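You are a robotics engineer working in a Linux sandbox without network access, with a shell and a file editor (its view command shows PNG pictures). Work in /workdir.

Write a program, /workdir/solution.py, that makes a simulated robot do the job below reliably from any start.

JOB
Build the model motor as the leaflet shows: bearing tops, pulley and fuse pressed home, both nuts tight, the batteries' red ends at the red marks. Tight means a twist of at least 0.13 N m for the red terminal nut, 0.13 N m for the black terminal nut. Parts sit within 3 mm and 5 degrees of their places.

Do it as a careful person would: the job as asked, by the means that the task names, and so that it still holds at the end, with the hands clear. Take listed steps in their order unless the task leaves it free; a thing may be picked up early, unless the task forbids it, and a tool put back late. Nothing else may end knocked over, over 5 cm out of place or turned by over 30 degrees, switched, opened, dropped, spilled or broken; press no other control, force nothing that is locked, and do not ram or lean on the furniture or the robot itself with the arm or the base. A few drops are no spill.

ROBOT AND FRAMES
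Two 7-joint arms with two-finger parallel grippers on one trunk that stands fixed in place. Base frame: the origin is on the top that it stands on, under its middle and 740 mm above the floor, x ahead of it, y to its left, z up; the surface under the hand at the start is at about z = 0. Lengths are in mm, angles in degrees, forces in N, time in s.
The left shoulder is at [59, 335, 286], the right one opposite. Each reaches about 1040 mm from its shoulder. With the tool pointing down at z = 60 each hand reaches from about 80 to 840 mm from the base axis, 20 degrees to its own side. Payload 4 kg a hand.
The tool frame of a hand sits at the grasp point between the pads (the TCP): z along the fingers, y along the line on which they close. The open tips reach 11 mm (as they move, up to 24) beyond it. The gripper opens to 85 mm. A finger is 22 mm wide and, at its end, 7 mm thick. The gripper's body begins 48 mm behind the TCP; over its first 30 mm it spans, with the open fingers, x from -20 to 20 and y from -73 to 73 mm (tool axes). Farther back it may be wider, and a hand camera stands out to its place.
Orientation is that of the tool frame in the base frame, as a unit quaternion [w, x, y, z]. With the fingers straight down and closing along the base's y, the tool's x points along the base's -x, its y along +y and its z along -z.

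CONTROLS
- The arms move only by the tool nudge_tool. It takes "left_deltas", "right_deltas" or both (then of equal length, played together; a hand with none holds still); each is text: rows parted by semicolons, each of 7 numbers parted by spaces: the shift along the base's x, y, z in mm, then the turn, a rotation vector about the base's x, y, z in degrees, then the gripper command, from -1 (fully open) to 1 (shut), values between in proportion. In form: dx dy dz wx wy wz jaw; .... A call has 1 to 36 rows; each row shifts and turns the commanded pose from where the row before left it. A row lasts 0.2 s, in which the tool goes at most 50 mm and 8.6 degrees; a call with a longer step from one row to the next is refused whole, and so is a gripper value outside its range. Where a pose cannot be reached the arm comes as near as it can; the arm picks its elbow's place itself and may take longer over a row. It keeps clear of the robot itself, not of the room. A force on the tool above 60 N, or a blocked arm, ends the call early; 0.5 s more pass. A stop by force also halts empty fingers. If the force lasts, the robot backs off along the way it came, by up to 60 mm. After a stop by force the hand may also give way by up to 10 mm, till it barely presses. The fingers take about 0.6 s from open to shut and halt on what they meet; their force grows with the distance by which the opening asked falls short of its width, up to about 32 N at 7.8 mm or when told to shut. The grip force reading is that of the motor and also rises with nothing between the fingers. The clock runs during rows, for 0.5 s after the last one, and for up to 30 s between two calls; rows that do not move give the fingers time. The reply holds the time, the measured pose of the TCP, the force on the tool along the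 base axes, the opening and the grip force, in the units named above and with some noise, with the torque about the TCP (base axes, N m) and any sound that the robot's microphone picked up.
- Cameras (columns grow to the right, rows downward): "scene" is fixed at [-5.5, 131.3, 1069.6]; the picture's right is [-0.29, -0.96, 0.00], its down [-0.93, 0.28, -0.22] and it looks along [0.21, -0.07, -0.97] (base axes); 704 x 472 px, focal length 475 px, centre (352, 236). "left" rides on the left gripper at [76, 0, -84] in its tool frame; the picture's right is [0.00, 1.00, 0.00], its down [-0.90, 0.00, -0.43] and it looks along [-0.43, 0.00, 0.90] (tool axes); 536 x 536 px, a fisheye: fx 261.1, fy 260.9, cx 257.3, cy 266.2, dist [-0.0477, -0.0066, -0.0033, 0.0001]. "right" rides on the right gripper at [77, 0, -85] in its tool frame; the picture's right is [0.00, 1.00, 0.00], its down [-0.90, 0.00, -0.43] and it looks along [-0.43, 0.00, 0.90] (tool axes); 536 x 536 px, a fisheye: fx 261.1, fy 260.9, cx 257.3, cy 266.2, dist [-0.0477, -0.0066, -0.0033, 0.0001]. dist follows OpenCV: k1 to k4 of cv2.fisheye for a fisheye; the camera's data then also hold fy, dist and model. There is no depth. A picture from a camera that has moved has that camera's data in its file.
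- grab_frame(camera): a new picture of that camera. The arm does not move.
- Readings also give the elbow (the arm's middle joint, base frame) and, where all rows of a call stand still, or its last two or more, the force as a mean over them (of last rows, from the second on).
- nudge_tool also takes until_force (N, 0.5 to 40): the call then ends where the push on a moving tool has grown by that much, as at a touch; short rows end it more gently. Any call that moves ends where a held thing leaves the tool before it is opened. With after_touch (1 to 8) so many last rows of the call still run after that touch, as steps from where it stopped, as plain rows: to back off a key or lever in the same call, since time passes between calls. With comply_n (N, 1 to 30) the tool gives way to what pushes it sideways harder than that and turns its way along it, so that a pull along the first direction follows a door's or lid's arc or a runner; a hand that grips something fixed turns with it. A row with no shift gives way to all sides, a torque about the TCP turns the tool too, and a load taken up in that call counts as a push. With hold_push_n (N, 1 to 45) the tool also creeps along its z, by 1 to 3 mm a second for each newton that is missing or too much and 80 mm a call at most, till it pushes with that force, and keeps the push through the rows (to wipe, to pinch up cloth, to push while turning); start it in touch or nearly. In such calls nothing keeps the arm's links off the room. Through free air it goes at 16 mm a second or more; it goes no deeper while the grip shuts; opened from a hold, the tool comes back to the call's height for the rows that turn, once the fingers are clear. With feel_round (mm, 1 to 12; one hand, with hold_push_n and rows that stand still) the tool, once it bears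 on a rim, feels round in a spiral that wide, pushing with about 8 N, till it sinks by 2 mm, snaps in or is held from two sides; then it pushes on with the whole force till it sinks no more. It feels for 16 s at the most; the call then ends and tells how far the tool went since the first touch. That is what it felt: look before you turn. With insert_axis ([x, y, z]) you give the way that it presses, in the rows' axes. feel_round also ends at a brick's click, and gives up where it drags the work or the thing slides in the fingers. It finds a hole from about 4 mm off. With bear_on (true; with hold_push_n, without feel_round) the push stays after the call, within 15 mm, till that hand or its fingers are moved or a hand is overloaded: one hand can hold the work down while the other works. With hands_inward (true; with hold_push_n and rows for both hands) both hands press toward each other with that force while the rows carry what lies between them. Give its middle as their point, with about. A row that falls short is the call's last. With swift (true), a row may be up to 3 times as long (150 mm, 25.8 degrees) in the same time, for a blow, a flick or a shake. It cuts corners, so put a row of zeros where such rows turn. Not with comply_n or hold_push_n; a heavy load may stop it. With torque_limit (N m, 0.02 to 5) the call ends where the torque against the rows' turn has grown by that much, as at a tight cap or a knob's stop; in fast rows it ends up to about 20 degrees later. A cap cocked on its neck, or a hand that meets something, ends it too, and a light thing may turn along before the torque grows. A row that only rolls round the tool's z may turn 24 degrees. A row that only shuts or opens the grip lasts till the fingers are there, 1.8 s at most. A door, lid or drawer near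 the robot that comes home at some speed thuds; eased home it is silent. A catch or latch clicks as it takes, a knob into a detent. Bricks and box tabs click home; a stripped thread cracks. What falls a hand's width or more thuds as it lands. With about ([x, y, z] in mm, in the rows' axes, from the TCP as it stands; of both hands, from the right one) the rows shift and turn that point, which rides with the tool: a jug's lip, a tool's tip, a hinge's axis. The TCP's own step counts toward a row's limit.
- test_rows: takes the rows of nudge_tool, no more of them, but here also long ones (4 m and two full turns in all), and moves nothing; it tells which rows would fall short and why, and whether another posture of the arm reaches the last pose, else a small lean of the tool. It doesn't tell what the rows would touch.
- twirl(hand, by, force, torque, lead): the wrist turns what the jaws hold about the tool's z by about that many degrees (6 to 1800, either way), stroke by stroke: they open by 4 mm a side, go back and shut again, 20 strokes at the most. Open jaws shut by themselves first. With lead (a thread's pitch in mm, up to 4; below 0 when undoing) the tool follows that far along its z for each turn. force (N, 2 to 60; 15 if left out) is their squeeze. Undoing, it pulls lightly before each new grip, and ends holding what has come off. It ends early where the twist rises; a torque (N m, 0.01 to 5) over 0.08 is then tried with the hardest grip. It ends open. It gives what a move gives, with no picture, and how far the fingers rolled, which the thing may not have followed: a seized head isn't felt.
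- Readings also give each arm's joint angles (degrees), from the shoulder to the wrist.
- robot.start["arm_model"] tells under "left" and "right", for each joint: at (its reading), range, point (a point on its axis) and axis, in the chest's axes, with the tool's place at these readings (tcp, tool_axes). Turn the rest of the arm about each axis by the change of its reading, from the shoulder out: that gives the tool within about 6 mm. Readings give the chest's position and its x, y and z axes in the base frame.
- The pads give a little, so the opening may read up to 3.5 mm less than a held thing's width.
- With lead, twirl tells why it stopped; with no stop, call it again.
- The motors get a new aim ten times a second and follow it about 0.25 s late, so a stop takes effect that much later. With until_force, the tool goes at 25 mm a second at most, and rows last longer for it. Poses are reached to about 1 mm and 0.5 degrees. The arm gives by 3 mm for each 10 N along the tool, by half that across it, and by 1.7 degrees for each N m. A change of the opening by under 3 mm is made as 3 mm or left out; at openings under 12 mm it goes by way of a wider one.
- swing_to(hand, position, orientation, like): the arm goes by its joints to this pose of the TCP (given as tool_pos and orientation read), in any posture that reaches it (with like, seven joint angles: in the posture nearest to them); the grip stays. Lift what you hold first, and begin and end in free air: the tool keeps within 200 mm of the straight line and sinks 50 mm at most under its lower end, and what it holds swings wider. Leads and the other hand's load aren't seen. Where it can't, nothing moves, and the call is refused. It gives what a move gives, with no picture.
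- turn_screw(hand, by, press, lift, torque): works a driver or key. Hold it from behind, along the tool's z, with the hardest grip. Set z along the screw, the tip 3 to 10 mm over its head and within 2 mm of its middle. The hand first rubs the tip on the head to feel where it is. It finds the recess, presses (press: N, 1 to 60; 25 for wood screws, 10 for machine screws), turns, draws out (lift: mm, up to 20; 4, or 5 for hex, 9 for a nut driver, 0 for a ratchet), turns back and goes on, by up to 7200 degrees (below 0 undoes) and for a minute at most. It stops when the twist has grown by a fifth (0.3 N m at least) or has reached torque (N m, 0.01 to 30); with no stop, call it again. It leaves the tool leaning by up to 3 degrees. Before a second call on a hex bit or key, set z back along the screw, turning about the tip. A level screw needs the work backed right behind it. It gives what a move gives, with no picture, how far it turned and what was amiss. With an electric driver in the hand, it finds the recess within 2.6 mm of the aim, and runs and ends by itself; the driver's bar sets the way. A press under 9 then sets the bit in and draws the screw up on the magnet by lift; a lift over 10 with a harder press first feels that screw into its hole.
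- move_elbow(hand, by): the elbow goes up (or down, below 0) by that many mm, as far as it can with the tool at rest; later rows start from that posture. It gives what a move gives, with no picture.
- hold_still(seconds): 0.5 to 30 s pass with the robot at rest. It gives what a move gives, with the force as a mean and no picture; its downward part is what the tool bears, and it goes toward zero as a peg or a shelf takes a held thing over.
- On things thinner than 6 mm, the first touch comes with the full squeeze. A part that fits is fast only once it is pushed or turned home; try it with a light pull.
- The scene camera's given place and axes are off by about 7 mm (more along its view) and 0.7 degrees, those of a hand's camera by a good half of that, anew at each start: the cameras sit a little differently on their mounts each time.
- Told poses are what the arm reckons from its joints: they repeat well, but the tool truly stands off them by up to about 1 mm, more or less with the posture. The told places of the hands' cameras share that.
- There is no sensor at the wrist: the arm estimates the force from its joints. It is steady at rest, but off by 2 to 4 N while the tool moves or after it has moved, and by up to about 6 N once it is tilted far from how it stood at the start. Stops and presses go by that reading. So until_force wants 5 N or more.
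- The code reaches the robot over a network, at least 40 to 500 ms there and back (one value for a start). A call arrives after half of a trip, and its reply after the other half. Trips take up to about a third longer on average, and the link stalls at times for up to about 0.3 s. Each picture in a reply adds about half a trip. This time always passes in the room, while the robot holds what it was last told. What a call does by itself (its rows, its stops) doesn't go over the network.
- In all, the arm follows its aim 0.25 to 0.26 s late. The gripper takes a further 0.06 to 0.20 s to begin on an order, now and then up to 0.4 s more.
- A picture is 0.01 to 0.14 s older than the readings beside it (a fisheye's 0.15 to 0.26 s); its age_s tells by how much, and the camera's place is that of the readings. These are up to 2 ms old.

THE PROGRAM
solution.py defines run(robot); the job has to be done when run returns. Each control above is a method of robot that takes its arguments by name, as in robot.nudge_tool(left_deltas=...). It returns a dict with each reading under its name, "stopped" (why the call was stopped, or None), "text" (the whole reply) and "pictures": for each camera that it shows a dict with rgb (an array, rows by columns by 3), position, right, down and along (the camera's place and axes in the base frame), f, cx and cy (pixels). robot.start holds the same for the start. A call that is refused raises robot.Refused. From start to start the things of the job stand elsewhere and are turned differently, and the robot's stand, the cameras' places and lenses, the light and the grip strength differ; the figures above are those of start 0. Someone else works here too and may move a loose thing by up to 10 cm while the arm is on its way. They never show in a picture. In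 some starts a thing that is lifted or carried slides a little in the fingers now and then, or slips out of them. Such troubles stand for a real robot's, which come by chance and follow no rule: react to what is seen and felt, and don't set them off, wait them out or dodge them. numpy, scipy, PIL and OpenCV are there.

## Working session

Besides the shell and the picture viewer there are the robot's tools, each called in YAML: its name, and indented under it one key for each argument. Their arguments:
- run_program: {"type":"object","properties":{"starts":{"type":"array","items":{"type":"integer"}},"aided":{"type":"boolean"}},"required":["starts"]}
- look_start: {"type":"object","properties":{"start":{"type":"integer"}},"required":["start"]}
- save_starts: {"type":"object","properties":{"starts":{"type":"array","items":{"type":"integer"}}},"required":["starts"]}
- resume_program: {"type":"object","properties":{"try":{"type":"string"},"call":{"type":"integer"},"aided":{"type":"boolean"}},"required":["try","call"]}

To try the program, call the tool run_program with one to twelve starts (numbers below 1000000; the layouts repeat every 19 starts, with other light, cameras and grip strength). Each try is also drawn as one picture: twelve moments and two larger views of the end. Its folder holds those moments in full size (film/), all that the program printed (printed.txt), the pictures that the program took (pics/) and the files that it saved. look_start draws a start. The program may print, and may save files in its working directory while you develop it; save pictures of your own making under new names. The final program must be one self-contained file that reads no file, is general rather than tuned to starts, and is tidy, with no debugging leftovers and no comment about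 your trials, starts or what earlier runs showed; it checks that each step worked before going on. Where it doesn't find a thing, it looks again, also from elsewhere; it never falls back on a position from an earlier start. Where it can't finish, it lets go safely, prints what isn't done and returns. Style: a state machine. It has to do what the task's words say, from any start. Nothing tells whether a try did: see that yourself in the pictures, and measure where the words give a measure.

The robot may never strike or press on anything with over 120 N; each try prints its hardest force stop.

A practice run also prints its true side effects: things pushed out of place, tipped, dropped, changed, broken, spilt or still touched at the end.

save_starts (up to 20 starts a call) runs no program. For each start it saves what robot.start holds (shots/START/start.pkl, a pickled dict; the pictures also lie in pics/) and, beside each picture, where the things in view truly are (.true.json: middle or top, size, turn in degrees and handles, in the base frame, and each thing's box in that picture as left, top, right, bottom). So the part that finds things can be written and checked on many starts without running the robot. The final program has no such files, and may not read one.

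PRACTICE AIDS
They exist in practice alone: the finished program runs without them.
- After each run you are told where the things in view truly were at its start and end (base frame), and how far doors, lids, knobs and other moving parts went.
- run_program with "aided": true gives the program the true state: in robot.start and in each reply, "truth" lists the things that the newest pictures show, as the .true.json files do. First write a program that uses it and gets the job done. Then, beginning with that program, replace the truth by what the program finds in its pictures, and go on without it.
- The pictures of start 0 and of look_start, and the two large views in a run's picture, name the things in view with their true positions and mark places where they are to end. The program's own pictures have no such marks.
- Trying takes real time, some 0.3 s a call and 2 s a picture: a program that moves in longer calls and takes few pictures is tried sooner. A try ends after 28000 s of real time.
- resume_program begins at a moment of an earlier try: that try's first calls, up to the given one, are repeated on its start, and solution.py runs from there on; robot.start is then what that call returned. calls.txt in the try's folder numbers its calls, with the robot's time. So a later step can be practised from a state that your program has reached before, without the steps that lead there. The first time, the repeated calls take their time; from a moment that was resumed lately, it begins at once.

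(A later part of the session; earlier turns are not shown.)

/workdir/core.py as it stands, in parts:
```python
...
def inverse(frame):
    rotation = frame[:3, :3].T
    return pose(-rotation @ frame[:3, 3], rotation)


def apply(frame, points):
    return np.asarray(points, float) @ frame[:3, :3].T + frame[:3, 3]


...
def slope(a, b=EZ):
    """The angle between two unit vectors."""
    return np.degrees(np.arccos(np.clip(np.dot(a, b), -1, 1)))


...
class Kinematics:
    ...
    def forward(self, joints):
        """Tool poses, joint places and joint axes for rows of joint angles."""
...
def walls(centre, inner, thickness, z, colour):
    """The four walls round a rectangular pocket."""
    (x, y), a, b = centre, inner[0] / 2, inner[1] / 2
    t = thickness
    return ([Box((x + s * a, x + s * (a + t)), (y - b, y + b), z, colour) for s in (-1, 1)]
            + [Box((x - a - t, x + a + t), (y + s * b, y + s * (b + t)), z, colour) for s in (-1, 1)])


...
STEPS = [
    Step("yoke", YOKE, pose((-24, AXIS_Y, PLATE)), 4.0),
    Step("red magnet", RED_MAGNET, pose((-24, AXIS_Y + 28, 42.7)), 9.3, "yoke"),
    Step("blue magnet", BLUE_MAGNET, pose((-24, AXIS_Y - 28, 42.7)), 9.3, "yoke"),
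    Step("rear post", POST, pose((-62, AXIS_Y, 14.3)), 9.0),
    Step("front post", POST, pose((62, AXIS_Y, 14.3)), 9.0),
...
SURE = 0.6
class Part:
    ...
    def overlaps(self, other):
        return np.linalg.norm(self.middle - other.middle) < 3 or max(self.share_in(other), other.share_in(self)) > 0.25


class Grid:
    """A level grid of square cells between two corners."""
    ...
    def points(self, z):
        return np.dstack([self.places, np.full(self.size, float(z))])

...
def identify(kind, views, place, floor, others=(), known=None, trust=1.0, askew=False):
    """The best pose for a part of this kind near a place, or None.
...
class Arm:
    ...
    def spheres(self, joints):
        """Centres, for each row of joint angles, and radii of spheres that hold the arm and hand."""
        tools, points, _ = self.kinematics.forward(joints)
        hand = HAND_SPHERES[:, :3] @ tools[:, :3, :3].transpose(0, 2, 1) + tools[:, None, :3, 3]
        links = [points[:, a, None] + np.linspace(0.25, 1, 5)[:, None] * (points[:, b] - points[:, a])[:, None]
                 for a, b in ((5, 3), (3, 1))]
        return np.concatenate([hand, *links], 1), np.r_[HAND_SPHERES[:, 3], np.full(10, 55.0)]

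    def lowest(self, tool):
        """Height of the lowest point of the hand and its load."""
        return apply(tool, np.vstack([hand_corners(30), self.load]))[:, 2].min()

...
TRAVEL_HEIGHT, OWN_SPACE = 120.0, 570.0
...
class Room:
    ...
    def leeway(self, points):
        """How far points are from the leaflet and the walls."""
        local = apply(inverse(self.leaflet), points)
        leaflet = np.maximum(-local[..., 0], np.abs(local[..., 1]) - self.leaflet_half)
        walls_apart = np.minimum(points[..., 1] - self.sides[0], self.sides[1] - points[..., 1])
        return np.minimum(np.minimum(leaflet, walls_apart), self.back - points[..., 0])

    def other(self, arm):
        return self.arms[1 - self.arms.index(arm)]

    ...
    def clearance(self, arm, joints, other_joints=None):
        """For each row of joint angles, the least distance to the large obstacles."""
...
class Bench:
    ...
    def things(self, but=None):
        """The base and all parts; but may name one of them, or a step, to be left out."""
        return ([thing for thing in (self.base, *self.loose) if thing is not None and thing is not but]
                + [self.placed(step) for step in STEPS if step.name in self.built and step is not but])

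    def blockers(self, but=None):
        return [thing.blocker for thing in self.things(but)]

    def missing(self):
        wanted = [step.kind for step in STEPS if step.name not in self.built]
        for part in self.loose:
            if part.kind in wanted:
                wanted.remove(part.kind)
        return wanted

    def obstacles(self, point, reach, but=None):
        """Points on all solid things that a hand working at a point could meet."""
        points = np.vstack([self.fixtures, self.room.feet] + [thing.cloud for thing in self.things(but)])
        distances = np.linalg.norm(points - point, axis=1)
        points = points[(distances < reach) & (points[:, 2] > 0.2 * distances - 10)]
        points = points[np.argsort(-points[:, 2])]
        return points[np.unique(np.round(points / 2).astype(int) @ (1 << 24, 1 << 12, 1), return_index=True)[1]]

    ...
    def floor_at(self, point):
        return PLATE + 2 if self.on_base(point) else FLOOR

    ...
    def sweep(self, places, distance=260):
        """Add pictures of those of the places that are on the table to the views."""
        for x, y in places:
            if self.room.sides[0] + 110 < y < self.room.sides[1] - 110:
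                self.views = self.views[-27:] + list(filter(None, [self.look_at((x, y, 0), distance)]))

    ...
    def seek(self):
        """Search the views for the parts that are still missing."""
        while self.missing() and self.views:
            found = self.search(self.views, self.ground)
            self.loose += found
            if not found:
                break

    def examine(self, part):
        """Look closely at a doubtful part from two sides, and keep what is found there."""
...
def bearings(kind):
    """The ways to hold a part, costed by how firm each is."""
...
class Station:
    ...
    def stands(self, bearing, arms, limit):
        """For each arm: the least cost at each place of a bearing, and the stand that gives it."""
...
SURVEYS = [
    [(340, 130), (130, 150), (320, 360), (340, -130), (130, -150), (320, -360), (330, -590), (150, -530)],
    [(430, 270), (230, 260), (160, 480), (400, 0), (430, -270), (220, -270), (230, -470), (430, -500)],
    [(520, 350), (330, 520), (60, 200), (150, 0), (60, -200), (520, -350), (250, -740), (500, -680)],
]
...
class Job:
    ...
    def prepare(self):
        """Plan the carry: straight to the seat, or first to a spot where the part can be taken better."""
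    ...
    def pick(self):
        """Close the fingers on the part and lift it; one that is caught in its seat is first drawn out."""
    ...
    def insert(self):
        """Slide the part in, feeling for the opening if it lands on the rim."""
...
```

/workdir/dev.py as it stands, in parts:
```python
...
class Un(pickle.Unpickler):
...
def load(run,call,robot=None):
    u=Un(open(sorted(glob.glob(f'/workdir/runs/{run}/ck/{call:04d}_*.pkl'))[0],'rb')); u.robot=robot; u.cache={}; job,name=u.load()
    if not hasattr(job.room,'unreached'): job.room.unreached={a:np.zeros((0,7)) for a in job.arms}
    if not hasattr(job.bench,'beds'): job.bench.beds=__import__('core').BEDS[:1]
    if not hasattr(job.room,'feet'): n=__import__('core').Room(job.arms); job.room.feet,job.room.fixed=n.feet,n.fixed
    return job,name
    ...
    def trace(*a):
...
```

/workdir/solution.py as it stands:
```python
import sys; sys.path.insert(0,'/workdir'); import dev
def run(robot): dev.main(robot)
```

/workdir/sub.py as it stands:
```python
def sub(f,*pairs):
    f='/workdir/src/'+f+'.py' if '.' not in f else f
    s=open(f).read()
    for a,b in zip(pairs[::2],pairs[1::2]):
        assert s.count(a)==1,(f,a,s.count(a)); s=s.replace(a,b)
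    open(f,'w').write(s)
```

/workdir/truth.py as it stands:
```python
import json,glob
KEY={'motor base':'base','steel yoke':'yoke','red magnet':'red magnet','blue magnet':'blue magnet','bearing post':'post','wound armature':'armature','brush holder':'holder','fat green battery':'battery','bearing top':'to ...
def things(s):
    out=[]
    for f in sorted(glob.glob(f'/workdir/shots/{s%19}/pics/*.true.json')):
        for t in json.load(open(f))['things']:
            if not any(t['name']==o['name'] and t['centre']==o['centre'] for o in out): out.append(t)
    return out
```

```bash
cd /workdir && cp -r src tmp/src_v7 && cat > tmp/e2.py <<'EOF'
import sys; sys.path.insert(0,'/workdir')
from sub import sub
sub('h_room','''    def leeway(self, points):
        """How far points are from the leaflet and the walls."""
        local = apply(inverse(self.leaflet), points)
        leaflet = np.maximum(-local[..., 0], np.abs(local[..., 1]) - self.leaflet_half)
        walls_apart = np.minimum(points[..., 1] - self.sides[0], self.sides[1] - points[..., 1])
        return np.minimum(np.minimum(leaflet, walls_apart), self.back - points[..., 0])
''','''    def off_leaflet(self, points):
        local = apply(inverse(self.leaflet), points)
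        return np.maximum(-local[..., 0], np.abs(local[..., 1]) - self.leaflet_half)

    def off_walls(self, points):
        x, y = points[..., 0], points[..., 1]
        return np.minimum(np.minimum(y - self.sides[0], self.sides[1] - y), self.back - x)

    def low_points(self):
        """Points on the feet of the mast and the arms, and just in front of the leaflet's lower part."""
        y, z = Grid((-self.leaflet_half, 0), (self.leaflet_half, LOW + 30), 5).places.reshape(-1, 2).T
        return np.vstack([self.feet, apply(self.leaflet, np.column_stack([np.full(len(y), -3), y, z]))])
''','''        """For each row of joint angles, the least distance to the large obstacles."""
''','''        """For each row of joint angles, the least distance to the large obstacles.

        Low down, the fingers are kept off the leaflet by their true shape, when a grasp is planned."""
''','''        least = np.minimum((self.leeway(centres) - radii).min(1), (centres[:, 13:, 2] - radii[13:] - 40).min(1))
''','''        least = np.minimum(self.off_leaflet(centres) - radii * np.clip(centres[..., 2] / LOW, 0, 1),
                           self.off_walls(centres) - radii).min(1)
        least = np.minimum(least, (centres[:, 13:, 2] - radii[13:] - 40).min(1))
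''','''TRAVEL_HEIGHT, OWN_SPACE = 120.0, 570.0
''','''TRAVEL_HEIGHT, LOW, OWN_SPACE = 120.0, 90.0, 570.0
''','''        path = np.linspace(start, end, 25)
        tools = arm.kinematics.forward(path)[0]
        places = tools[:, :3, 3]
        clear = self.clearance(arm, path, self.other(arm).joints)
        at_ends = clear[[0, -1]].min()
        return (min(arm.lowest(tool) for tool in tools) > TRAVEL_HEIGHT - 15
                and clear.min() > min(18, at_ends - 0.3 * abs(at_ends) - 1)
''','''        """Whether the straight way between two postures is free; the arm may bow out from it toward a wall."""
        def keeps_off(distances, enough, share):
            at_ends = distances[[0, -1]].min()
            return distances.min() > min(enough, at_ends - share * abs(at_ends) - 1)

        path = np.linspace(start, end, 25)
        tools, (centres, radii) = arm.kinematics.forward(path)[0], arm.spheres(path)
        places = tools[:, :3, 3]
        return (min(arm.lowest(tool) for tool in tools) > TRAVEL_HEIGHT - 15
                and keeps_off(self.clearance(arm, path, self.other(arm).joints), 18, 0.3)
                and keeps_off((self.off_walls(centres) - radii).min(1), 75, 0.15)
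''')
sub('i_bench','''        points = np.vstack([self.fixtures, self.room.feet] + [thing.cloud for thing in self.things(but)])
''','''        points = np.vstack([self.fixtures, self.room.low_points()] + [thing.cloud for thing in self.things(but)])
''','''        return self.room.leeway(point) > 0 and np.hypot(*(self.room.fixed[:, :2] - point[:2]).T).min() > 35
''','''        off_stands = np.hypot(*(self.room.fixed[:, :2] - point[:2]).T).min() - 35
        return min(self.room.off_leaflet(point), self.room.off_walls(point), off_stands) > 0
''','''    def is_mistaken(self, part, views):
        """Whether another kind of its colour explains better what the views show of a part."""
        kinds = {step.kind for step in STEPS if step.kind.colour == part.kind.colour} - {part.kind}
        rivals = (identify(kind, views, part.middle, self.floor_at(part.middle), self.blockers()) for kind in kinds)
        return any(rival.score > part.score and rival.overlaps(part) for rival in filter(None, rivals))
''','''    def lookalikes(self, kind):
        """The other kinds of the same colour that are still to be built in."""
        return {step.kind for step in STEPS if step.kind.colour == kind.colour and step.name not in self.built} - {kind}

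    def is_mistaken(self, part, views, others):
        """Whether a look-alike explains better what the views show of a part."""
        floor = self.floor_at(part.middle)
        rivals = (identify(kind, views, part.middle, floor, others) for kind in self.lookalikes(part.kind))
        return any(rival.score > part.score and rival.overlaps(part) for rival in filter(None, rivals))
''','''        wanted, taken = self.missing(), []
        for part in sorted(found, key=lambda p: -p.score):
            if part.kind in wanted and not any(map(part.overlaps, taken)) and not self.is_mistaken(part, views):
''','''        wanted, taken, others = self.missing(), [], self.blockers()
        for part in sorted(found, key=lambda p: -p.score):
            if part.kind in wanted and not any(map(part.overlaps, taken)) and not self.is_mistaken(part, views, others):
''','''    def map_ground(self):
''','''    def gather(self, places):
        """Examine the doubtful parts, and look at the places, three at a time, while any part is missing."""
        for _ in range(40):
            trace('stock', [(p.kind.name, round(p.score, 2), np.round(p.middle)) for p in self.loose if p.score < SURE], [k.name for k in self.missing()])
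            doubtful = [part for part in self.loose if part.score < SURE]
            if doubtful:
                self.examine(doubtful[0])
            elif self.missing() and places:
                self.sweep(places[:3], 220)
                places = places[3:]
            else:
                break
            self.seek()

    def map_ground(self):
''')
sub('k_job','''        """Make sure of every loose part, looking near the hints and then all over for missing ones."""
''','''        """Make sure of every loose part; seek missing ones near the hints, all over, and among their look-alikes."""
''','''        places += [place for survey in SURVEYS[1:] + SURVEYS[:1] for place in survey]
        for _ in range(50):
            trace('stock', [(p.kind.name, round(p.score, 2), np.round(p.middle)) for p in bench.loose if p.score < SURE], [k.name for k in bench.missing()])
            doubtful = [part for part in bench.loose if part.score < SURE]
            if doubtful:
                bench.examine(doubtful[0])
            elif bench.missing() and places:
                bench.sweep(places[:3], 220)
                places = places[3:]
            else:
                break
            bench.seek()
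''','''        bench.gather(places + [place for survey in SURVEYS[1:] + SURVEYS[:1] for place in survey])
        for part in bench.loose:
            if bench.lookalikes(part.kind) & set(bench.missing()):
                part.score = 0.0
        bench.gather([])
''','''        if found is None or found.score < 0.4:
            return False
''','''        if found is None or found.score < 0.4 or found.score < 0.75 and bench.is_mistaken(found, self.sights, others):
            return False
''')
sub('j_grasp','''    targets, best, least = [(0.0, seat)], None, np.inf
''','''    if not any(source.stands(bearing, bench.room.arms, np.inf) for bearing in bearings(part.kind)):
        return None, False
    targets, best, least = [(0.0, seat)], None, np.inf
''')
EOF
python3 tmp/e2.py && ./py tmp/lint.py; grep -n leeway src/*.py
cat > tmp/prep.py <<'EOF'
from off import *
import dev
def ck(run,c,state):
    for f in sorted(glob.glob(f'/workdir/runs/{run}/ck/{c:04d}_*.pkl')):
        u=dev.Un(open(f,'rb')); u.robot=None; u.cache={}; job,name=u.load()
        if name==state: return job
if __name__=='__main__':
  for a in sys.argv[1:]:
    run,c=a.split(':'); job=ck(run,int(c),'prepare'); t0=time.time()
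    try: job.prepare(); p=job.plan; print(a,job.part.kind.name,np.round(job.part.middle),np.round(job.part.frame[2,:3],1),p.arm.name,round(p.cost,2),p.width,p.pick.opening,[round(slope(-(e.frame@p.grasp)[:3,2])) for e in (p.pick,p.place)],job.spot is None,round(time.time()-t0))
    except Trouble as e: print(a,job.part.kind.name,np.round(job.part.middle),np.round(job.part.frame[2,:3],1),e,round(time.time()-t0))
EOF
./sl 056_start165 'fuse' 'inhand|colour|steady|search|stock|first|stop |base' | cut -c1-150 | head -24; timeout 400 ./py tmp/prep.py 056_start166:969
```

```text
CHK 2170 print(f"{name}: {trouble}")
CHK 2674 print("Not done: " + ", ".join(undone) if undone else "The motor is built.")
UNUSED def press
UNUSED def pinch
UNUSED def tighten
2679
955 check black nut [(0.71, 0.1), (0.73, 1.0), (0.73, 0.8), (0.71, 2.0), (0.68, 2.3), (0.75, 1.5), (0.71, 0.8)] [ 0. -0. -0.1]
959 refind (0.91, ([434.3, 282.7, 8.8]), ([1.2, 2.8]), 5.5)
959 plan left 2.83 18.8 27 [0, 0] [ 0. 23.3 -5. ] STAGE
965 refind (0.85, ([434.5, 282.6, 8.3]), ([0.4, 0.9]), 5.1)
965 == pick fuse
969 touched [-0.3 -0.1 2.5] 6.27 5.26
971 closed 18.9 18.8 [-0. 0.4 1.4]
973 grasp 0.75 [-0.78 0.26 -0.01]
974 == set_down fuse
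978 hold 0.77 0.10 0.26 -0.0
980 set -0.39
988 refind (1.07, ([419.9, -3. , 3.9]), ([1.2, 2.3]), 0.3)
988 plan left 5.32 18.8 33 [45, 45] [ 0. -22.8 19.9] 
995 refind (0.61, ([419.9, -3.1, -0.8]), ([4. , 3.9]), -4.1)
995 TROUBLE there is no way to take the part
1011 refind (0.95, ([420. , -2.2, 2.4]), ([3.6, 6.2]), -0.9)
1011 plan left 5.34 18.8 33 [45, 45] [ 0. -22.8 19.9] 
1018 refind (0.95, ([419.9, -2.2, 2.4]), ([0.4, 2.4]), -1.0)
1018 == pick fuse
1022 touched [2.6 0.3 2.3] 6.97 -3.49
1024 closed 18.9 18.8 [1.6 0.1 1.9]
1026 grasp 0.72 [ 2.44 -0. 0.01]
1032 hold 0.82 0.80 0.79 0.13 0.15 0.0
1035 hold 0.76 0.70 0.69 0.55 0.56 0.1
056_start166:969 fuse [472. -99.   3.] [ 0.  1. -0.] left 5.25 18.8 32.8 [53, 38] False 17
```

```bash
cd /workdir && ls && wc -l src/*.py && cat fin stub && ./fin && ./py tmp/lint.py; wc -l solution.py; awk 'length>120' solution.py | head
```

```text
__pycache__
build.py
core.py
dev.py
dimfit.py
exp.py
fin
geo.py
lg
lib0.py
lib1.py
mot.py
off.py
pics
py
runs
shots
sl
solution.py
src
start0
stub
sub.py
tmp
tr
truth.py
two
   103 src/a_geom.py
    97 src/b_kin.py
   225 src/c_shape.py
   284 src/d_view.py
   217 src/e_kit.py
   274 src/f_search.py
   195 src/g_arm.py
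   222 src/h_room.py
   319 src/i_bench.py
   215 src/j_grasp.py
   560 src/k_job.py
  2711 total
#!/bin/sh
cd /workdir && python -c "
import build; open('solution.py','w').write(build.final())" && python -c "import solution" && md5sum solution.py
#!/bin/sh
cd /workdir && python build.py && printf "import sys; sys.path.insert(0,'/workdir'); import dev\ndef run(robot): dev.main(robot)\n" > solution.py
b5575de30c114e991126e1b22f8b0359  solution.py
CHK 2170 print(f"{name}: {trouble}")
CHK 2674 print("Not done: " + ", ".join(undone) if undone else "The motor is built.")
UNUSED def press
UNUSED def pinch
UNUSED def tighten
2679
2679 solution.py
```

```bash
cd /workdir && cat tmp/prep.py; ls runs | tail -30; cat src/k_job.py
```

```text
from off import *
import dev
def ck(run,c,state):
    for f in sorted(glob.glob(f'/workdir/runs/{run}/ck/{c:04d}_*.pkl')):
        u=dev.Un(open(f,'rb')); u.robot=None; u.cache={}; job,name=u.load()
        if name==state: return job
if __name__=='__main__':
  for a in sys.argv[1:]:
    run,c=a.split(':'); job=ck(run,int(c),'prepare'); t0=time.time()
    try: job.prepare(); p=job.plan; print(a,job.part.kind.name,np.round(job.part.middle),np.round(job.part.frame[2,:3],1),p.arm.name,round(p.cost,2),p.width,p.pick.opening,[round(slope(-(e.frame@p.grasp)[:3,2])) for e in (p.pick,p.place)],job.spot is None,round(time.time()-t0))
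    except Trouble as e: print(a,job.part.kind.name,np.round(job.part.middle),np.round(job.part.frame[2,:3],1),e,round(time.time()-t0))
052_start143
052_start144
052_start145
052_start146
052_start151
052_start186
053_start145
054_start145
055_start147
055_start149
055_start150
055_start152
055_start156
055_start157
055_start158
055_start159
055_start172
055_start173
056_start160
056_start161
056_start162
056_start163
056_start164
056_start165
056_start166
056_start168
056_start169
056_start170
056_start171
056_start174


# ---------------------------------------------------------------------------
# The job: a state machine whose states are methods that return the next state
# ---------------------------------------------------------------------------

SURVEYS = [
    [(340, 130), (130, 150), (320, 360), (340, -130), (130, -150), (320, -360), (330, -590), (150, -530)],
    [(430, 270), (230, 260), (160, 480), (400, 0), (430, -270), (220, -270), (230, -470), (430, -500)],
    [(520, 350), (330, 520), (60, 200), (150, 0), (60, -200), (520, -350), (250, -740), (500, -680)],
]
ATTEMPTS, LANDED, THIN = 10, 1.7, 8.0


class Job:
    def __init__(self, robot):
        self.sounds = []
        self.arms = [Arm(robot, name, self.sounds) for name in ("left", "right")]
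        self.room = Room(self.arms)
        self.bench = Bench(self.room)
        self.fast, self.failures, self.hints = set(), Counter(), []
        self.step = self.part = self.plan = self.held = self.last_seen = self.spot = None
        self.sights, self.regrasps = [], Counter()

    def run(self, state):
        while state is not None:
            trace('state', self, state)
            try:
                state = state()
            except Trouble as trouble:
                name = self.step.name if self.step else "looking"
                print(f"{name}: {trouble}")
                trace('TROUBLE', trouble)
                self.failures[name] += 1
                state = self.recover if self.failures[name] < ATTEMPTS else self.finish

    def is_done(self, step):
        return step.name in self.bench.built and (step.finish is None or step.name in self.fast)

    # Finding the kit

    def survey(self):
        """Map the table, find the base, and calibrate both hand cameras on it."""
        bench = self.bench
        bench.views = []
        for places in SURVEYS:
            bench.sweep(places)
            if bench.views:
                self.room.measure(bench.views)
                if bench.find_base(bench.views):
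                    break
        else:
            raise Trouble("the base is not to be seen")
        for arm in sorted(self.arms, key=self.room.is_parked):
            bench.calibrate(arm)
        bench.sweep([p for p in SURVEYS[0] if all(np.hypot(*(v.eye[:2] - p)) > 110 for v in bench.views)])
        self.room.measure(bench.views)
        bench.seek()
        bench.map_ground()
        return self.take_stock

    def take_stock(self):
        """Make sure of every loose part; seek missing ones near the hints, all over, and among their look-alikes."""
        bench = self.bench
        if self.step is not None:
            bench.beds = BEDS if self.failures[self.step.name] > 2 else BEDS[:2]
        places = [hint[:2] + by for hint in self.hints for by in ((0, 0), (-50, 50), (40, -60))]
        bench.gather(places + [place for survey in SURVEYS[1:] + SURVEYS[:1] for place in survey])
        for part in bench.loose:
            if bench.lookalikes(part.kind) & set(bench.missing()):
                part.score = 0.0
        bench.gather([])
        bench.views = []
        return self.choose

    # Taking a part

    def choose(self):
        """Take the next step of the leaflet, and the loose part that suits it best."""
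        if "pop" in self.sounds:
            self.fast -= {step.name for step in STEPS if step.finish != "tighten"}
        self.sounds.clear()
        self.step = next((step for step in STEPS if not self.is_done(step)), None)
        if self.step is None:
            return self.inspect
        if self.step.name in self.bench.built:
            return getattr(self, self.step.finish)
        if self.bench.is_pinned(self.step):
            return self.finish
        parts = [part for part in self.bench.loose if part.kind is self.step.kind]
        if not parts:
            self.failures[self.step.name] += 1
            self.bench.decoys = [decoy for decoy in self.bench.decoys if decoy.misses >= 2]
            raise Trouble("the part has not been found")
        plans = [(plan_carry(part.kind, pick_station(self.bench, part), seat_station(self.bench, self.step, part),
                             self.arms), part) for part in parts]
        self.plan, self.part = min(plans, key=lambda p: (p[0].cost if p[0] else 99) + 3 * p[1].misses
                                   - 200 * self.bench.on_base(p[1].middle))
        return self.sight

    def sight(self):
        """Look at the part with the hand that is to take it, from another side than that hand will hover on.

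        If no hand is chosen yet, or that picture leaves a doubt, look from three sides."""
        bench, part, plan, view = self.bench, self.part, self.plan, None
        if plan is not None:
            tool = backed(plan.pick.frame @ plan.grasp, HOVER)
            ray, yaw = unit(part.middle - (tool @ plan.arm.mount)[:3, 3]), heading(tool[:3, 1]) - 90
            rotations = [downward(yaw + a, lean) for a in (0, 30, -30) for lean in (12, 0, 20, 30, -10)]
            view = bench.look_at(part.middle, 165, [plan.arm], [r for r in rotations if slope(r @ SIGHT, ray) > 15])
        self.sights = list(filter(None, [view]))
        if view is None or not self.refind():
            view = view or bench.look_at(part.middle, 165, rotations=[downward(yaw, 12) for yaw in range(0, 360, 30)])
            self.sights = bench.look_twice(part.middle, earlier=filter(None, [view]))
            if not self.refind():
                self.lose()
        return self.prepare

    def refind(self):
        """Measure the part in the pictures just taken; tells whether they show it about where it was."""
        bench, part = self.bench, self.part
        floor, others = bench.floor_at(part.middle), bench.blockers(part)
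        found = identify(part.kind, self.sights, part.middle, floor, others, part.frame, part.trust)
        trace('refind', found and (round(found.score, 2), np.round(found.middle, 1), np.round(gap(part.kind.nearest(found.frame, part.frame), part.frame), 1), round(part.kind.foot(found.frame), 1)))
        if found is None or found.score < 0.4 or found.score < 0.75 and bench.is_mistaken(found, self.sights, others):
            return False
        frame = unreversed(found.frame, self.sights) if part.kind is FUSE else found.frame
        part.frame = part.kind.nearest(steady(part.kind, self.sights, frame, others), part.frame)
        trace('part', part)
        return True

    def lose(self):
        self.bench.loose.remove(self.part)
        self.bench.decoys.append(self.part)
        self.hints = [self.part.middle]
        raise Trouble("the part is not where it was")

    def prepare(self):
        """Plan the carry: straight to the seat, or first to a spot where the part can be taken better."""
        bench, part, step = self.bench, self.part, self.step
        source = pick_station(bench, part, bench.clutter(self.sights[0], part.middle))
        toll = 0.8 + self.regrasps[step.name]
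        if toll > ATTEMPTS:
            raise Trouble("no grasp is good enough")
        self.plan, direct = plan_route(bench, part, source, seat_station(bench, step, part), toll)
        if self.plan is None:
            part.bumps = NOTHING
            raise Trouble("there is no way to take the part")
        self.spot = None if direct else self.plan.place
        trace('plan', self.plan.arm.name, round(self.plan.cost, 2), round(self.plan.width, 1), round(self.plan.pick.opening), [round(slope(-(s.frame @ self.plan.grasp)[:3, 2])) for s in (self.plan.pick, self.plan.place)], np.round(self.plan.grasp[:3, 3], 1), '' if direct else 'STAGE')
        return self.approach

    def approach(self):
        """Hover over the part and measure it from there; plan again if it lies otherwise."""
        part, plan, arm = self.part, self.plan, self.plan.arm
        self.room.rise(arm)
        arm.open_to(FULL_OPENING if plan.pick.opening > 60 else 60)
        self.room.travel(arm, backed(plan.pick.frame @ plan.grasp, HOVER), plan.pick.joints)
        self.sights.append(arm.look())
        if not self.refind():
            self.lose()
        distance, angle = gap(part.kind.nearest(part.frame, plan.pick.frame), plan.pick.frame)
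        if max(distance / 3.5, angle / 8) < len(self.sights) / 2:
            return self.pick
        if len(self.sights) > 5:
            raise Trouble("the pictures do not agree on how the part lies")
        return self.prepare

    def pick(self):
        """Close the fingers on the part and lift it; one that is caught in its seat is first drawn out."""
        part, plan, arm = self.part, self.plan, self.plan.arm
        frame = part.kind.nearest(part.frame, plan.pick.frame)
        tool = frame @ plan.grasp
        arm.open_to(plan.pick.opening)
        arm.slide(backed(tool, 30))
        if arm.probe(tool, 3.0) or np.ptp(part.cloud[:, 2]) < THIN and arm.probe(shifted(tool, -9 * EZ), 0.8):
            trace('touched', np.round(apply(inverse(tool), arm.tool[:3, 3]), 1), overlap(arm.tool, plan.width, part.cloud), arm.lowest(arm.tool))
            if min(overlap(arm.tool, plan.width, part.cloud), part.cloud[:, 2].max() - arm.lowest(arm.tool)) < 3.2:
                part.bumps = np.vstack([part.bumps, apply(arm.tool, finger_ends(plan.pick.opening))])
                arm.slide(backed(arm.tool, HOVER), 8)
                raise Trouble("a finger met something on its way down")
            arm.nudge([np.r_[EZ, 0, 0, 0]])
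        arm.open_to(0)
        trace('closed', arm.width, plan.width, np.round(apply(inverse(tool), arm.tool[:3, 3]), 1))
        if not plan.width - 4 < arm.width < plan.width + 2:
            self.miss()
        self.held = self.measure_grasp(frame)
        self.bench.loose.remove(part)
        self.hints = [part.middle]
        arm.load = apply(self.held, corners(part.kind.shape.low, part.kind.shape.high))
        trace('inhand', self)
        if np.linalg.norm(part.middle - Part(part.kind, self.bench.goal(self.step)).middle) < self.step.depth + 2:
            arm.slide(shifted(arm.tool, -self.bench.way(self.step) * (self.step.depth + 4)), 3)
        arm.slide(shifted(arm.tool, 25 * EZ), 6)
        return self.carry if self.spot is None else self.set_down

    def measure_grasp(self, frame):
        """How a part that lay at a frame sits in the hand, from a picture taken before it is lifted."""
        arm, kind = self.plan.arm, self.part.kind
        held, view = inverse(arm.tool) @ frame, arm.look()
        held[1, 3] = inverse(self.plan.grasp)[1, 3]
        found = max((fit(kind.shape, arm.tool @ held, [view], (1.2, 0.3, 0.1, 0.3, 0.3, 0.3), widths,
                         basis=arm.tool[:3, :3]) for widths in ((5, 3.5, 2.5, 1.5), (2.5, 2, 1.5))),
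                    key=lambda f: f.support)
        trace('grasp', round(found.support, 2), np.round(apply(inverse(arm.tool) @ found.frame, kind.shape.middle) - apply(held, kind.shape.middle), 2))
        if found.support < 0.3 and not self.part.misses:
            self.miss()
        return inverse(arm.tool) @ found.frame if found.support > 0.45 else held

    def miss(self):
        """Let go after a grasp that failed; what is missed twice with empty fingers is no part."""
        part, arm = self.part, self.plan.arm
        part.misses += 1 if arm.width < 3 else 0.1
        if arm.width > self.plan.width + 2:
            part.bumps = np.vstack([part.bumps] + [apply(arm.tool, finger_ends(arm.width, back)) for back in (0, 3)])
        arm.open_to(self.plan.pick.opening)
        arm.slide(backed(arm.tool, HOVER), 8)
        if part.misses >= 2:
            self.bench.loose.remove(part)
            self.bench.decoys.append(part)
        raise Trouble("the fingers did not close on the part")

    # Carrying it

    def holds(self):
        return self.held is not None and self.plan.arm.width > 2.5

    def check_hold(self, view, way=-EZ, most=13):
        """Make sure that the part is still held, and note how far it has slid that way in the fingers."""
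        arm, kind = self.plan.arm, self.part.kind
        self.hints = [self.hints[0], (self.hints[0] + arm.tool[:3, 3]) / 2, arm.tool[:3, 3]]
        if not self.holds():
            raise Trouble("the part has slipped out of the fingers")
        before = arm.tool @ self.held
        cloud = apply(before, kind.shape.cloud)
        slides = [0] + [s for s in np.r_[3:most + 1:2] if overlap(arm.tool, self.plan.width, cloud + s * way) > 0]
        fits = [fit(kind.shape, shifted(before, slide * way), [view], (0.3, 0.3, 1 if slide else 0.3, 0.3, 0.3, 0.3),
                    (2.5, 2, 1.5), self.bench.blockers()) for slide in slides]
        merits = [f.support * (0.3 + np.mean(colouring(f) + [0.5])) for f in fits]
        best = fits[np.argmax(merits * (1 - 0.05 * np.sqrt(slides)))]
        slide = (apply(best.frame, kind.shape.middle) - apply(before, kind.shape.middle)) @ way
        trace('hold', ' '.join(f'{f.support:.2f}' for f in fits), round(slide, 1))
        if best.support > 0.42 and slide > 1.8:
            self.held = inverse(arm.tool) @ shifted(before, slide * way)
            arm.load = apply(self.held, corners(kind.shape.low, kind.shape.high))
        trace('inhand', self)

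    def seated(self):
        """The tool's pose with the held part in its seat."""
        goal, kind = self.bench.goal(self.step), self.step.kind
        if kind.round_axis is not None:
            goal = kind.spun(goal, (self.plan.arm.tool @ self.held)[:3, 1])
        return goal @ inverse(self.held)

    def observe(self):
        """Measure the held part and the base in one picture; tells whether the base is still there."""
        arm = self.plan.arm
        view = arm.look()
        self.check_hold(view)
        return self.bench.track_base([view], [(self.step.kind.shape, arm.tool @ self.held, 1.0)])

    def stand_at(self, station):
        """Where the hand, holding the part as it does, best stands at a station; None if nowhere."""
        arm, grasp = self.plan.arm, inverse(self.held)
        bearing = Bearing(grasp[:3, :3], self.plan.width, grasp[None, :3, 3], np.zeros(1))
        found = station.stands(bearing, [arm], np.inf).get(arm)
        return found and found[1][0]

    def carry(self):
        """Take the part over its seat and line it up."""
        arm, step, plan = self.plan.arm, self.step, self.plan
        hover = shifted(plan.place.frame @ plan.grasp, -self.bench.way(step) * (step.depth + 7))
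        self.room.travel(arm, self.room.raised(arm, hover), plan.place.joints)
        if not self.observe():
            self.bench.regain_base()
            raise Trouble("the base has been moved")
        arm.slide(shifted(self.seated(), -self.bench.way(step) * (step.depth + 8)), 12)
        return self.insert

    def set_down(self):
        """Stand the held part on a free spot, to take it again from there."""
        bench, part, arm = self.bench, self.part, self.plan.arm
        stations = (table_station(bench, part, lying(part.kind, rest, spot), floor) for floor in (-1, -20)
                    for rest in part.kind.stands + [part.frame[:3, :3]] for spot in bench.free_spots(part, 6))
        stand, self.spot = self.spot or next(filter(None, map(self.stand_at, stations)), None), None
        if stand is None:
            raise Trouble("there is no free spot to set the part down")
        self.regrasps[self.step.name] += 1
        self.room.travel(arm, self.room.raised(arm, stand.frame @ inverse(self.held)), stand.joints)
        self.check_hold(arm.look())
        tool = stand.frame @ inverse(self.held)
        arm.slide(shifted(tool, 22 * EZ))
        arm.probe(shifted(tool, -4 * EZ))
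        part.frame = arm.tool @ self.held
        trace('set', part.kind.foot(part.frame))
        bench.loose.append(Part(part.kind, shifted(part.frame, -part.kind.foot(part.frame) * EZ), trust=1.15))
        self.let_go(stand.opening)
        return self.choose

    def let_go(self, opening):
        arm = self.plan.arm
        arm.open_to(opening)
        arm.load, self.held, self.hints = NOTHING, None, []
        with suppress(Trouble):
            arm.slide(backed(arm.tool, 25), 6)

    # Putting it in place

    def insert(self):
        """Slide the part in, feeling for the opening if it lands on the rim."""
        arm, step, way = self.plan.arm, self.step, self.bench.way(self.step)
        if not self.observe():
            raise Trouble("the base is not to be seen")
        arm.slide(shifted(self.seated(), -way * (step.depth + 3)), 2)
        trace('lined', np.round(arm.tool[:3, 3] - self.seated()[:3, 3] + way * (step.depth + 3), 2))
        self.sounds.clear()
        methods = {PULLEY: self.thread_on, RED_NUT: self.start_nut, BLACK_NUT: self.start_nut, FUSE: self.plug_in}
        if not methods.get(step.kind, self.lower_in)(arm, way):
            arm.slide(shifted(arm.tool, -way * (step.depth + 8)), 3)
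            raise Trouble("the part would not go in")
        if "snap" in self.sounds:
            self.fast.add(step.name)
        self.last_seen = arm.tool @ self.held
        self.bench.built[step.name] = step.seat
        self.let_go(max(self.plan.place.opening, arm.width))
        return self.verify

    def shortfall(self, expected):
        """How far the held part is from its seat; if that is not as expected, it may have slid."""
        arm, way = self.plan.arm, self.bench.way(self.step)
        excess = (self.seated() - arm.tool)[:3, 3] @ way - expected
        if not -3 < excess < LANDED or not self.holds():
            self.check_hold(arm.look(), -EZ * np.sign(excess), abs(excess) + 1)
        trace('short', round((self.seated() - arm.tool)[:3, 3] @ way, 1), 'of', self.step.depth, np.round((arm.tool - self.seated())[:2, 3], 2))
        return (self.seated() - arm.tool)[:3, 3] @ way

    def lower_in(self, arm, way):
        step = self.step
        arm.probe(shifted(self.seated(), way * (-step.drop or 3)), 1.5)
        short = self.shortfall(step.drop)
        for spiral, enough in ((2.5, step.drop + LANDED), (4, max(step.depth - 3.5, step.drop + LANDED))):
            if short > enough and "snap" not in self.sounds:
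                arm.push(way, FEEL, 3, feel_round=spiral)
                short = self.shortfall(step.drop)
        if "snap" in self.sounds:
            return True
        if not -4 < short < max(min(step.depth - 3, 7), step.drop + LANDED):
            return False
        if step.finish == "press":
            arm.probe(shifted(arm.tool, 24 * way), force=PRESS)
        return True

    def thread_on(self, arm, way):
        """Slide the pulley over the shaft's end, feeling for it with pushes too light to move the base."""
        step, across = self.step, np.array([np.cross(way, EZ), EZ])
        for offset in ((0, 0), (0, 0), (0, -1.3), (0, 1.3), (1.3, 0), (-1.3, 0), (0, -2.6), (0, 2.6)):
            line = shifted(self.seated(), offset @ across)
            arm.slide(shifted(line, -way * (step.depth + 3)), 2)
            arm.probe(shifted(line, -way * step.drop))
            trace('short', round((line - arm.tool)[:3, 3] @ way, 1), 'of', step.depth, offset, np.round(across @ (arm.tool - line)[:3, 3], 2))
            if (line - arm.tool)[:3, 3] @ way < 5.5:
                return True
            arm.slide(shifted(line, -way * (step.depth + 3)), 2)
            self.check_hold(arm.look())
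        return False

    def plug_in(self, arm, way):
        """Feel for the slot with light touches, and push the fuse home where it sinks below the rim."""
        across, rim = self.bench.base.frame[:3, :2], self.step.depth - 0.6
        for offset in ((0, 0), (0, 1.5), (0, -1.5), (0, 0), (1.7, 0), (-1.7, 0), (0, 3), (0, -3), (0, 0)):
            line = shifted(self.seated(), across @ offset)
            arm.slide(shifted(arm.tool, way * ((line - arm.tool)[:3, 3] @ way - rim - 4)), 2)
            arm.slide(shifted(line, -way * (rim + 4)), 2)
            arm.probe(line)
            arm.push(way, FEEL, 4)
            short = (line - arm.tool)[:3, 3] @ way
            trace('felt', offset, round(short, 1), np.round((arm.tool[:3, 3] - self.seated()[:3, 3]) @ across, 1))
            rim = max(rim, short)
            if short < rim - 1:
                break
        if self.holds():
            arm.push(way, PRESS + 2, 10)
            arm.push(way, TOUCH, 5)
        trace('pushed', offset, np.round((arm.tool[:3, 3] - self.seated()[:3, 3]) @ self.bench.base.frame[:3, :3], 2), self.sounds)
        return "snap" in self.sounds

    def start_nut(self, arm, way):
        """Stand the nut on its stud and give it its first turn; one that finds no thread is upside down."""
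        arm.probe(shifted(self.seated(), way))
        short = self.shortfall(self.step.depth)
        if short < 1:
            middle = pose(self.part.kind.shape.middle)
            flip = middle @ pose(rotation=ON_HEAD) @ inverse(middle)
            self.held, self.part.frame = self.held @ flip, self.part.frame @ flip
        if not 1 <= short < self.step.depth + 6:
            return False
        arm.twirl(360)
        return True

    def verify(self):
        """See from two sides, and in doubt from two more, that the step's part is in its seat."""
        bench, step = self.bench, self.step
        part, views = bench.placed(step), []
        top = np.array([*part.middle[:2], part.cloud[:, 2].max()])
        for _ in range(2):
            views = bench.look_twice(top, 160, views, bench.blockers(step)[1:] if top[2] < 50 else None)
            if not bench.track_base(views):
                bench.regain_base()
            seated, found = bench.check(step, views, self.last_seen, self.is_done(step))
            if seated:
                return self.choose
        self.unbuild()
        if is_borne_out(found):
            bench.loose.append(Part(step.kind, found.frame, SURE))
        raise Trouble("the part is not in its seat")

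    def unbuild(self):
        """Count the step's part as missing, and likely to lie near its seat."""
        self.hints = [self.bench.placed(self.step).middle]
        del self.bench.built[self.step.name]
        self.fast.discard(self.step.name)

    # Making it fast

    def bring_hand(self, stances, width):
        """Bring the handiest hand over the best of some tool poses, given in the base's frame."""
        bench, options = self.bench, []
        tools = [bench.base.frame @ stance for stance in stances]
        obstacles = bench.obstacles(tools[0][:3, 3], 230, self.step)
        clear = [min(hand_clearance(shifted(tool, z * EZ), width, obstacles) for z in (0, 15)) for tool in tools]
        for arm in self.arms:
            options += [(cost + self.room.is_parked(arm) / 2 - min(room, 6) / 3, arm, stance, joints)
                        for stance, room, joints, cost in zip(stances, clear, *self.room.postures(arm, tools))
                        if room > 0.5 and np.isfinite(cost)]
        if not options:
            raise Trouble("no hand can get at the part")
        _, arm, stance, joints = min(options, key=lambda option: option[0])
        self.room.rise(arm)
        arm.open_to(max(width, 60))
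        self.room.travel(arm, self.room.raised(arm, bench.base.frame @ stance), joints)
        if not bench.track_base([arm.look()]):
            bench.regain_base()
            raise Trouble("the base has been moved")
        arm.open_to(width)
        self.last_seen = bench.goal(self.step)
        return arm, bench.base.frame @ stance

    def press(self):
        """Press the part home with the tips of the shut fingers."""
        step = self.step
        place = [*self.bench.built[step.name][:2, 3], step.seat[2, 3] + step.kind.shape.high[2] + fingertip(0)]
        arm, tool = self.bring_hand([pose(place, downward(yaw)) for yaw in range(0, 360, 30)], 0)
        arm.slide(shifted(tool, 10 * EZ), 12)
        pressed = arm.probe(shifted(tool, -30 * EZ), force=PRESS)
        trace('pressed', pressed, arm.tool[2, 3] - tool[2, 3])
        arm.slide(shifted(tool, 25 * EZ), 8)
        if not pressed:
            self.unbuild()
            raise Trouble("the fingertips met nothing")
        self.fast.add(step.name)
        return self.verify

    def pinch(self):
        """Squeeze the pulley home against the end of the commutator, so that the posts bear no load."""
        bench, step, way = self.bench, self.step, self.bench.way(self.step)
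        short = np.clip((bench.goal(step) - bench.placed(step).frame)[:3, 3] @ way, 0, step.depth)
        opening = min(HUB_SPAN + short + 13, FULL_OPENING)
        x, y, _ = apply(bench.built["armature"], (46.2 + (HUB_SPAN + short) / 2, 0, 0))
        stances = [pose((x, y + side * (PAD_HALF_WIDTH + 5.3), AXIS_Z - 7 + fingertip(HUB_SPAN)), downward(yaw))
                   for side in BOTH for yaw in (90, 270)]
        arm, tool = self.bring_hand(stances, opening)
        outward = unit(np.cross(way, EZ))
        outward *= np.sign(outward @ (tool[:3, 3] - self.last_seen[:3, 3]))
        for aside in (0, 0.8, 1.6):
            arm.slide(shifted(tool, 28 * EZ + aside * outward), 12)
            arm.probe(shifted(tool, aside * outward), 2.0)
            trace('pinch', aside, short, arm.tool[2, 3] - tool[2, 3], (arm.tool[:3, 3] - tool[:3, 3]) @ outward)
            if arm.tool[2, 3] < tool[2, 3] + 3:
                arm.slide(shifted(arm.tool, way * short / 2), 2)
                arm.open_to(HUB_SPAN - 9)
                break
        span = arm.width
        trace('span', span)
        arm.open_to(max(HUB_SPAN + 13, span))
        arm.slide(shifted(arm.tool, 35 * EZ), 8)
        if "snap" not in self.sounds and abs(span - HUB_SPAN) > 0.8:
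            self.failures[step.name] += 1
        else:
            self.fast.add(step.name)
        if self.failures[step.name] >= ATTEMPTS:
            raise Trouble("the pulley would not go home")
        return self.verify

    def tighten(self):
        """Run the nut down till it resists, and again to prove that it turns no further."""
        step = self.step
        place = [*step.seat[:2, 3], step.seat[2, 3] + 4.5 + fingertip(18)]
        arm, tool = self.bring_hand([pose(place, downward(yaw)) for yaw in range(0, 360, 30)], 28)
        arm.slide(shifted(tool, 22 * EZ), 12)
        arm.probe(tool, 2.0)
        for _ in range(6 if arm.tool[2, 3] < tool[2, 3] + 4 else 0):
            rolled, resisted = arm.twirl(1800)
            if resisted and rolled < 20:
                self.fast.add(step.name)
                break
        arm.slide(shifted(arm.tool, 30 * EZ), 8)
        if step.name not in self.fast:
            self.failures[step.name] += 2
        if self.failures[step.name] >= ATTEMPTS:
            raise Trouble("the nut would not come tight")
        return self.verify

    # Troubles and the end

    def recover(self):
        """Lift the hands clear; go on with a part that is still held, else take stock again."""
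        if self.held is not None and not self.holds():
            self.plan.arm.load, self.held = NOTHING, None
            self.regrasps.clear()
        for arm in self.arms:
            self.room.rise(arm)
        if not all(arm.calibrated for arm in self.arms):
            return self.survey
        if self.held is None:
            return self.take_stock
        return self.set_down

    def inspect(self):
        """Look the whole motor over; any step that is found amiss is taken up again."""
        bench, views = self.bench, []
        for _ in range(4):
            views += filter(None, [bench.look_at(bench.base.middle, 200, rotations=ALL_ROUND, unlike=views)])
        if not views or not bench.track_base(views):
            bench.regain_base()
            raise Trouble("the base has been moved")
        for step in STEPS:
            self.step, self.last_seen = step, bench.placed(step).frame
            if not bench.check(step, views, self.last_seen, True)[0]:
                self.verify()
        return self.finish

    def finish(self):
        """Let go of anything still held, take the hands away, and say what is not done."""
        with suppress(Trouble):
            if self.holds():
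                self.set_down()
        for arm in self.arms:
            with suppress(Trouble):
                if len(arm.load):
                    arm.probe(shifted(arm.tool, -EZ * (arm.lowest(arm.tool) + 3)), 8)
                    self.let_go(min(self.plan.width + 10, FULL_OPENING))
            with suppress(Trouble):
                self.room.park(arm)
        undone = [step.name for step in STEPS if not self.is_done(step)]
        print("Not done: " + ", ".join(undone) if undone else "The motor is built.")


def run(robot):
    job = Job(robot)
    job.run(job.survey)
```

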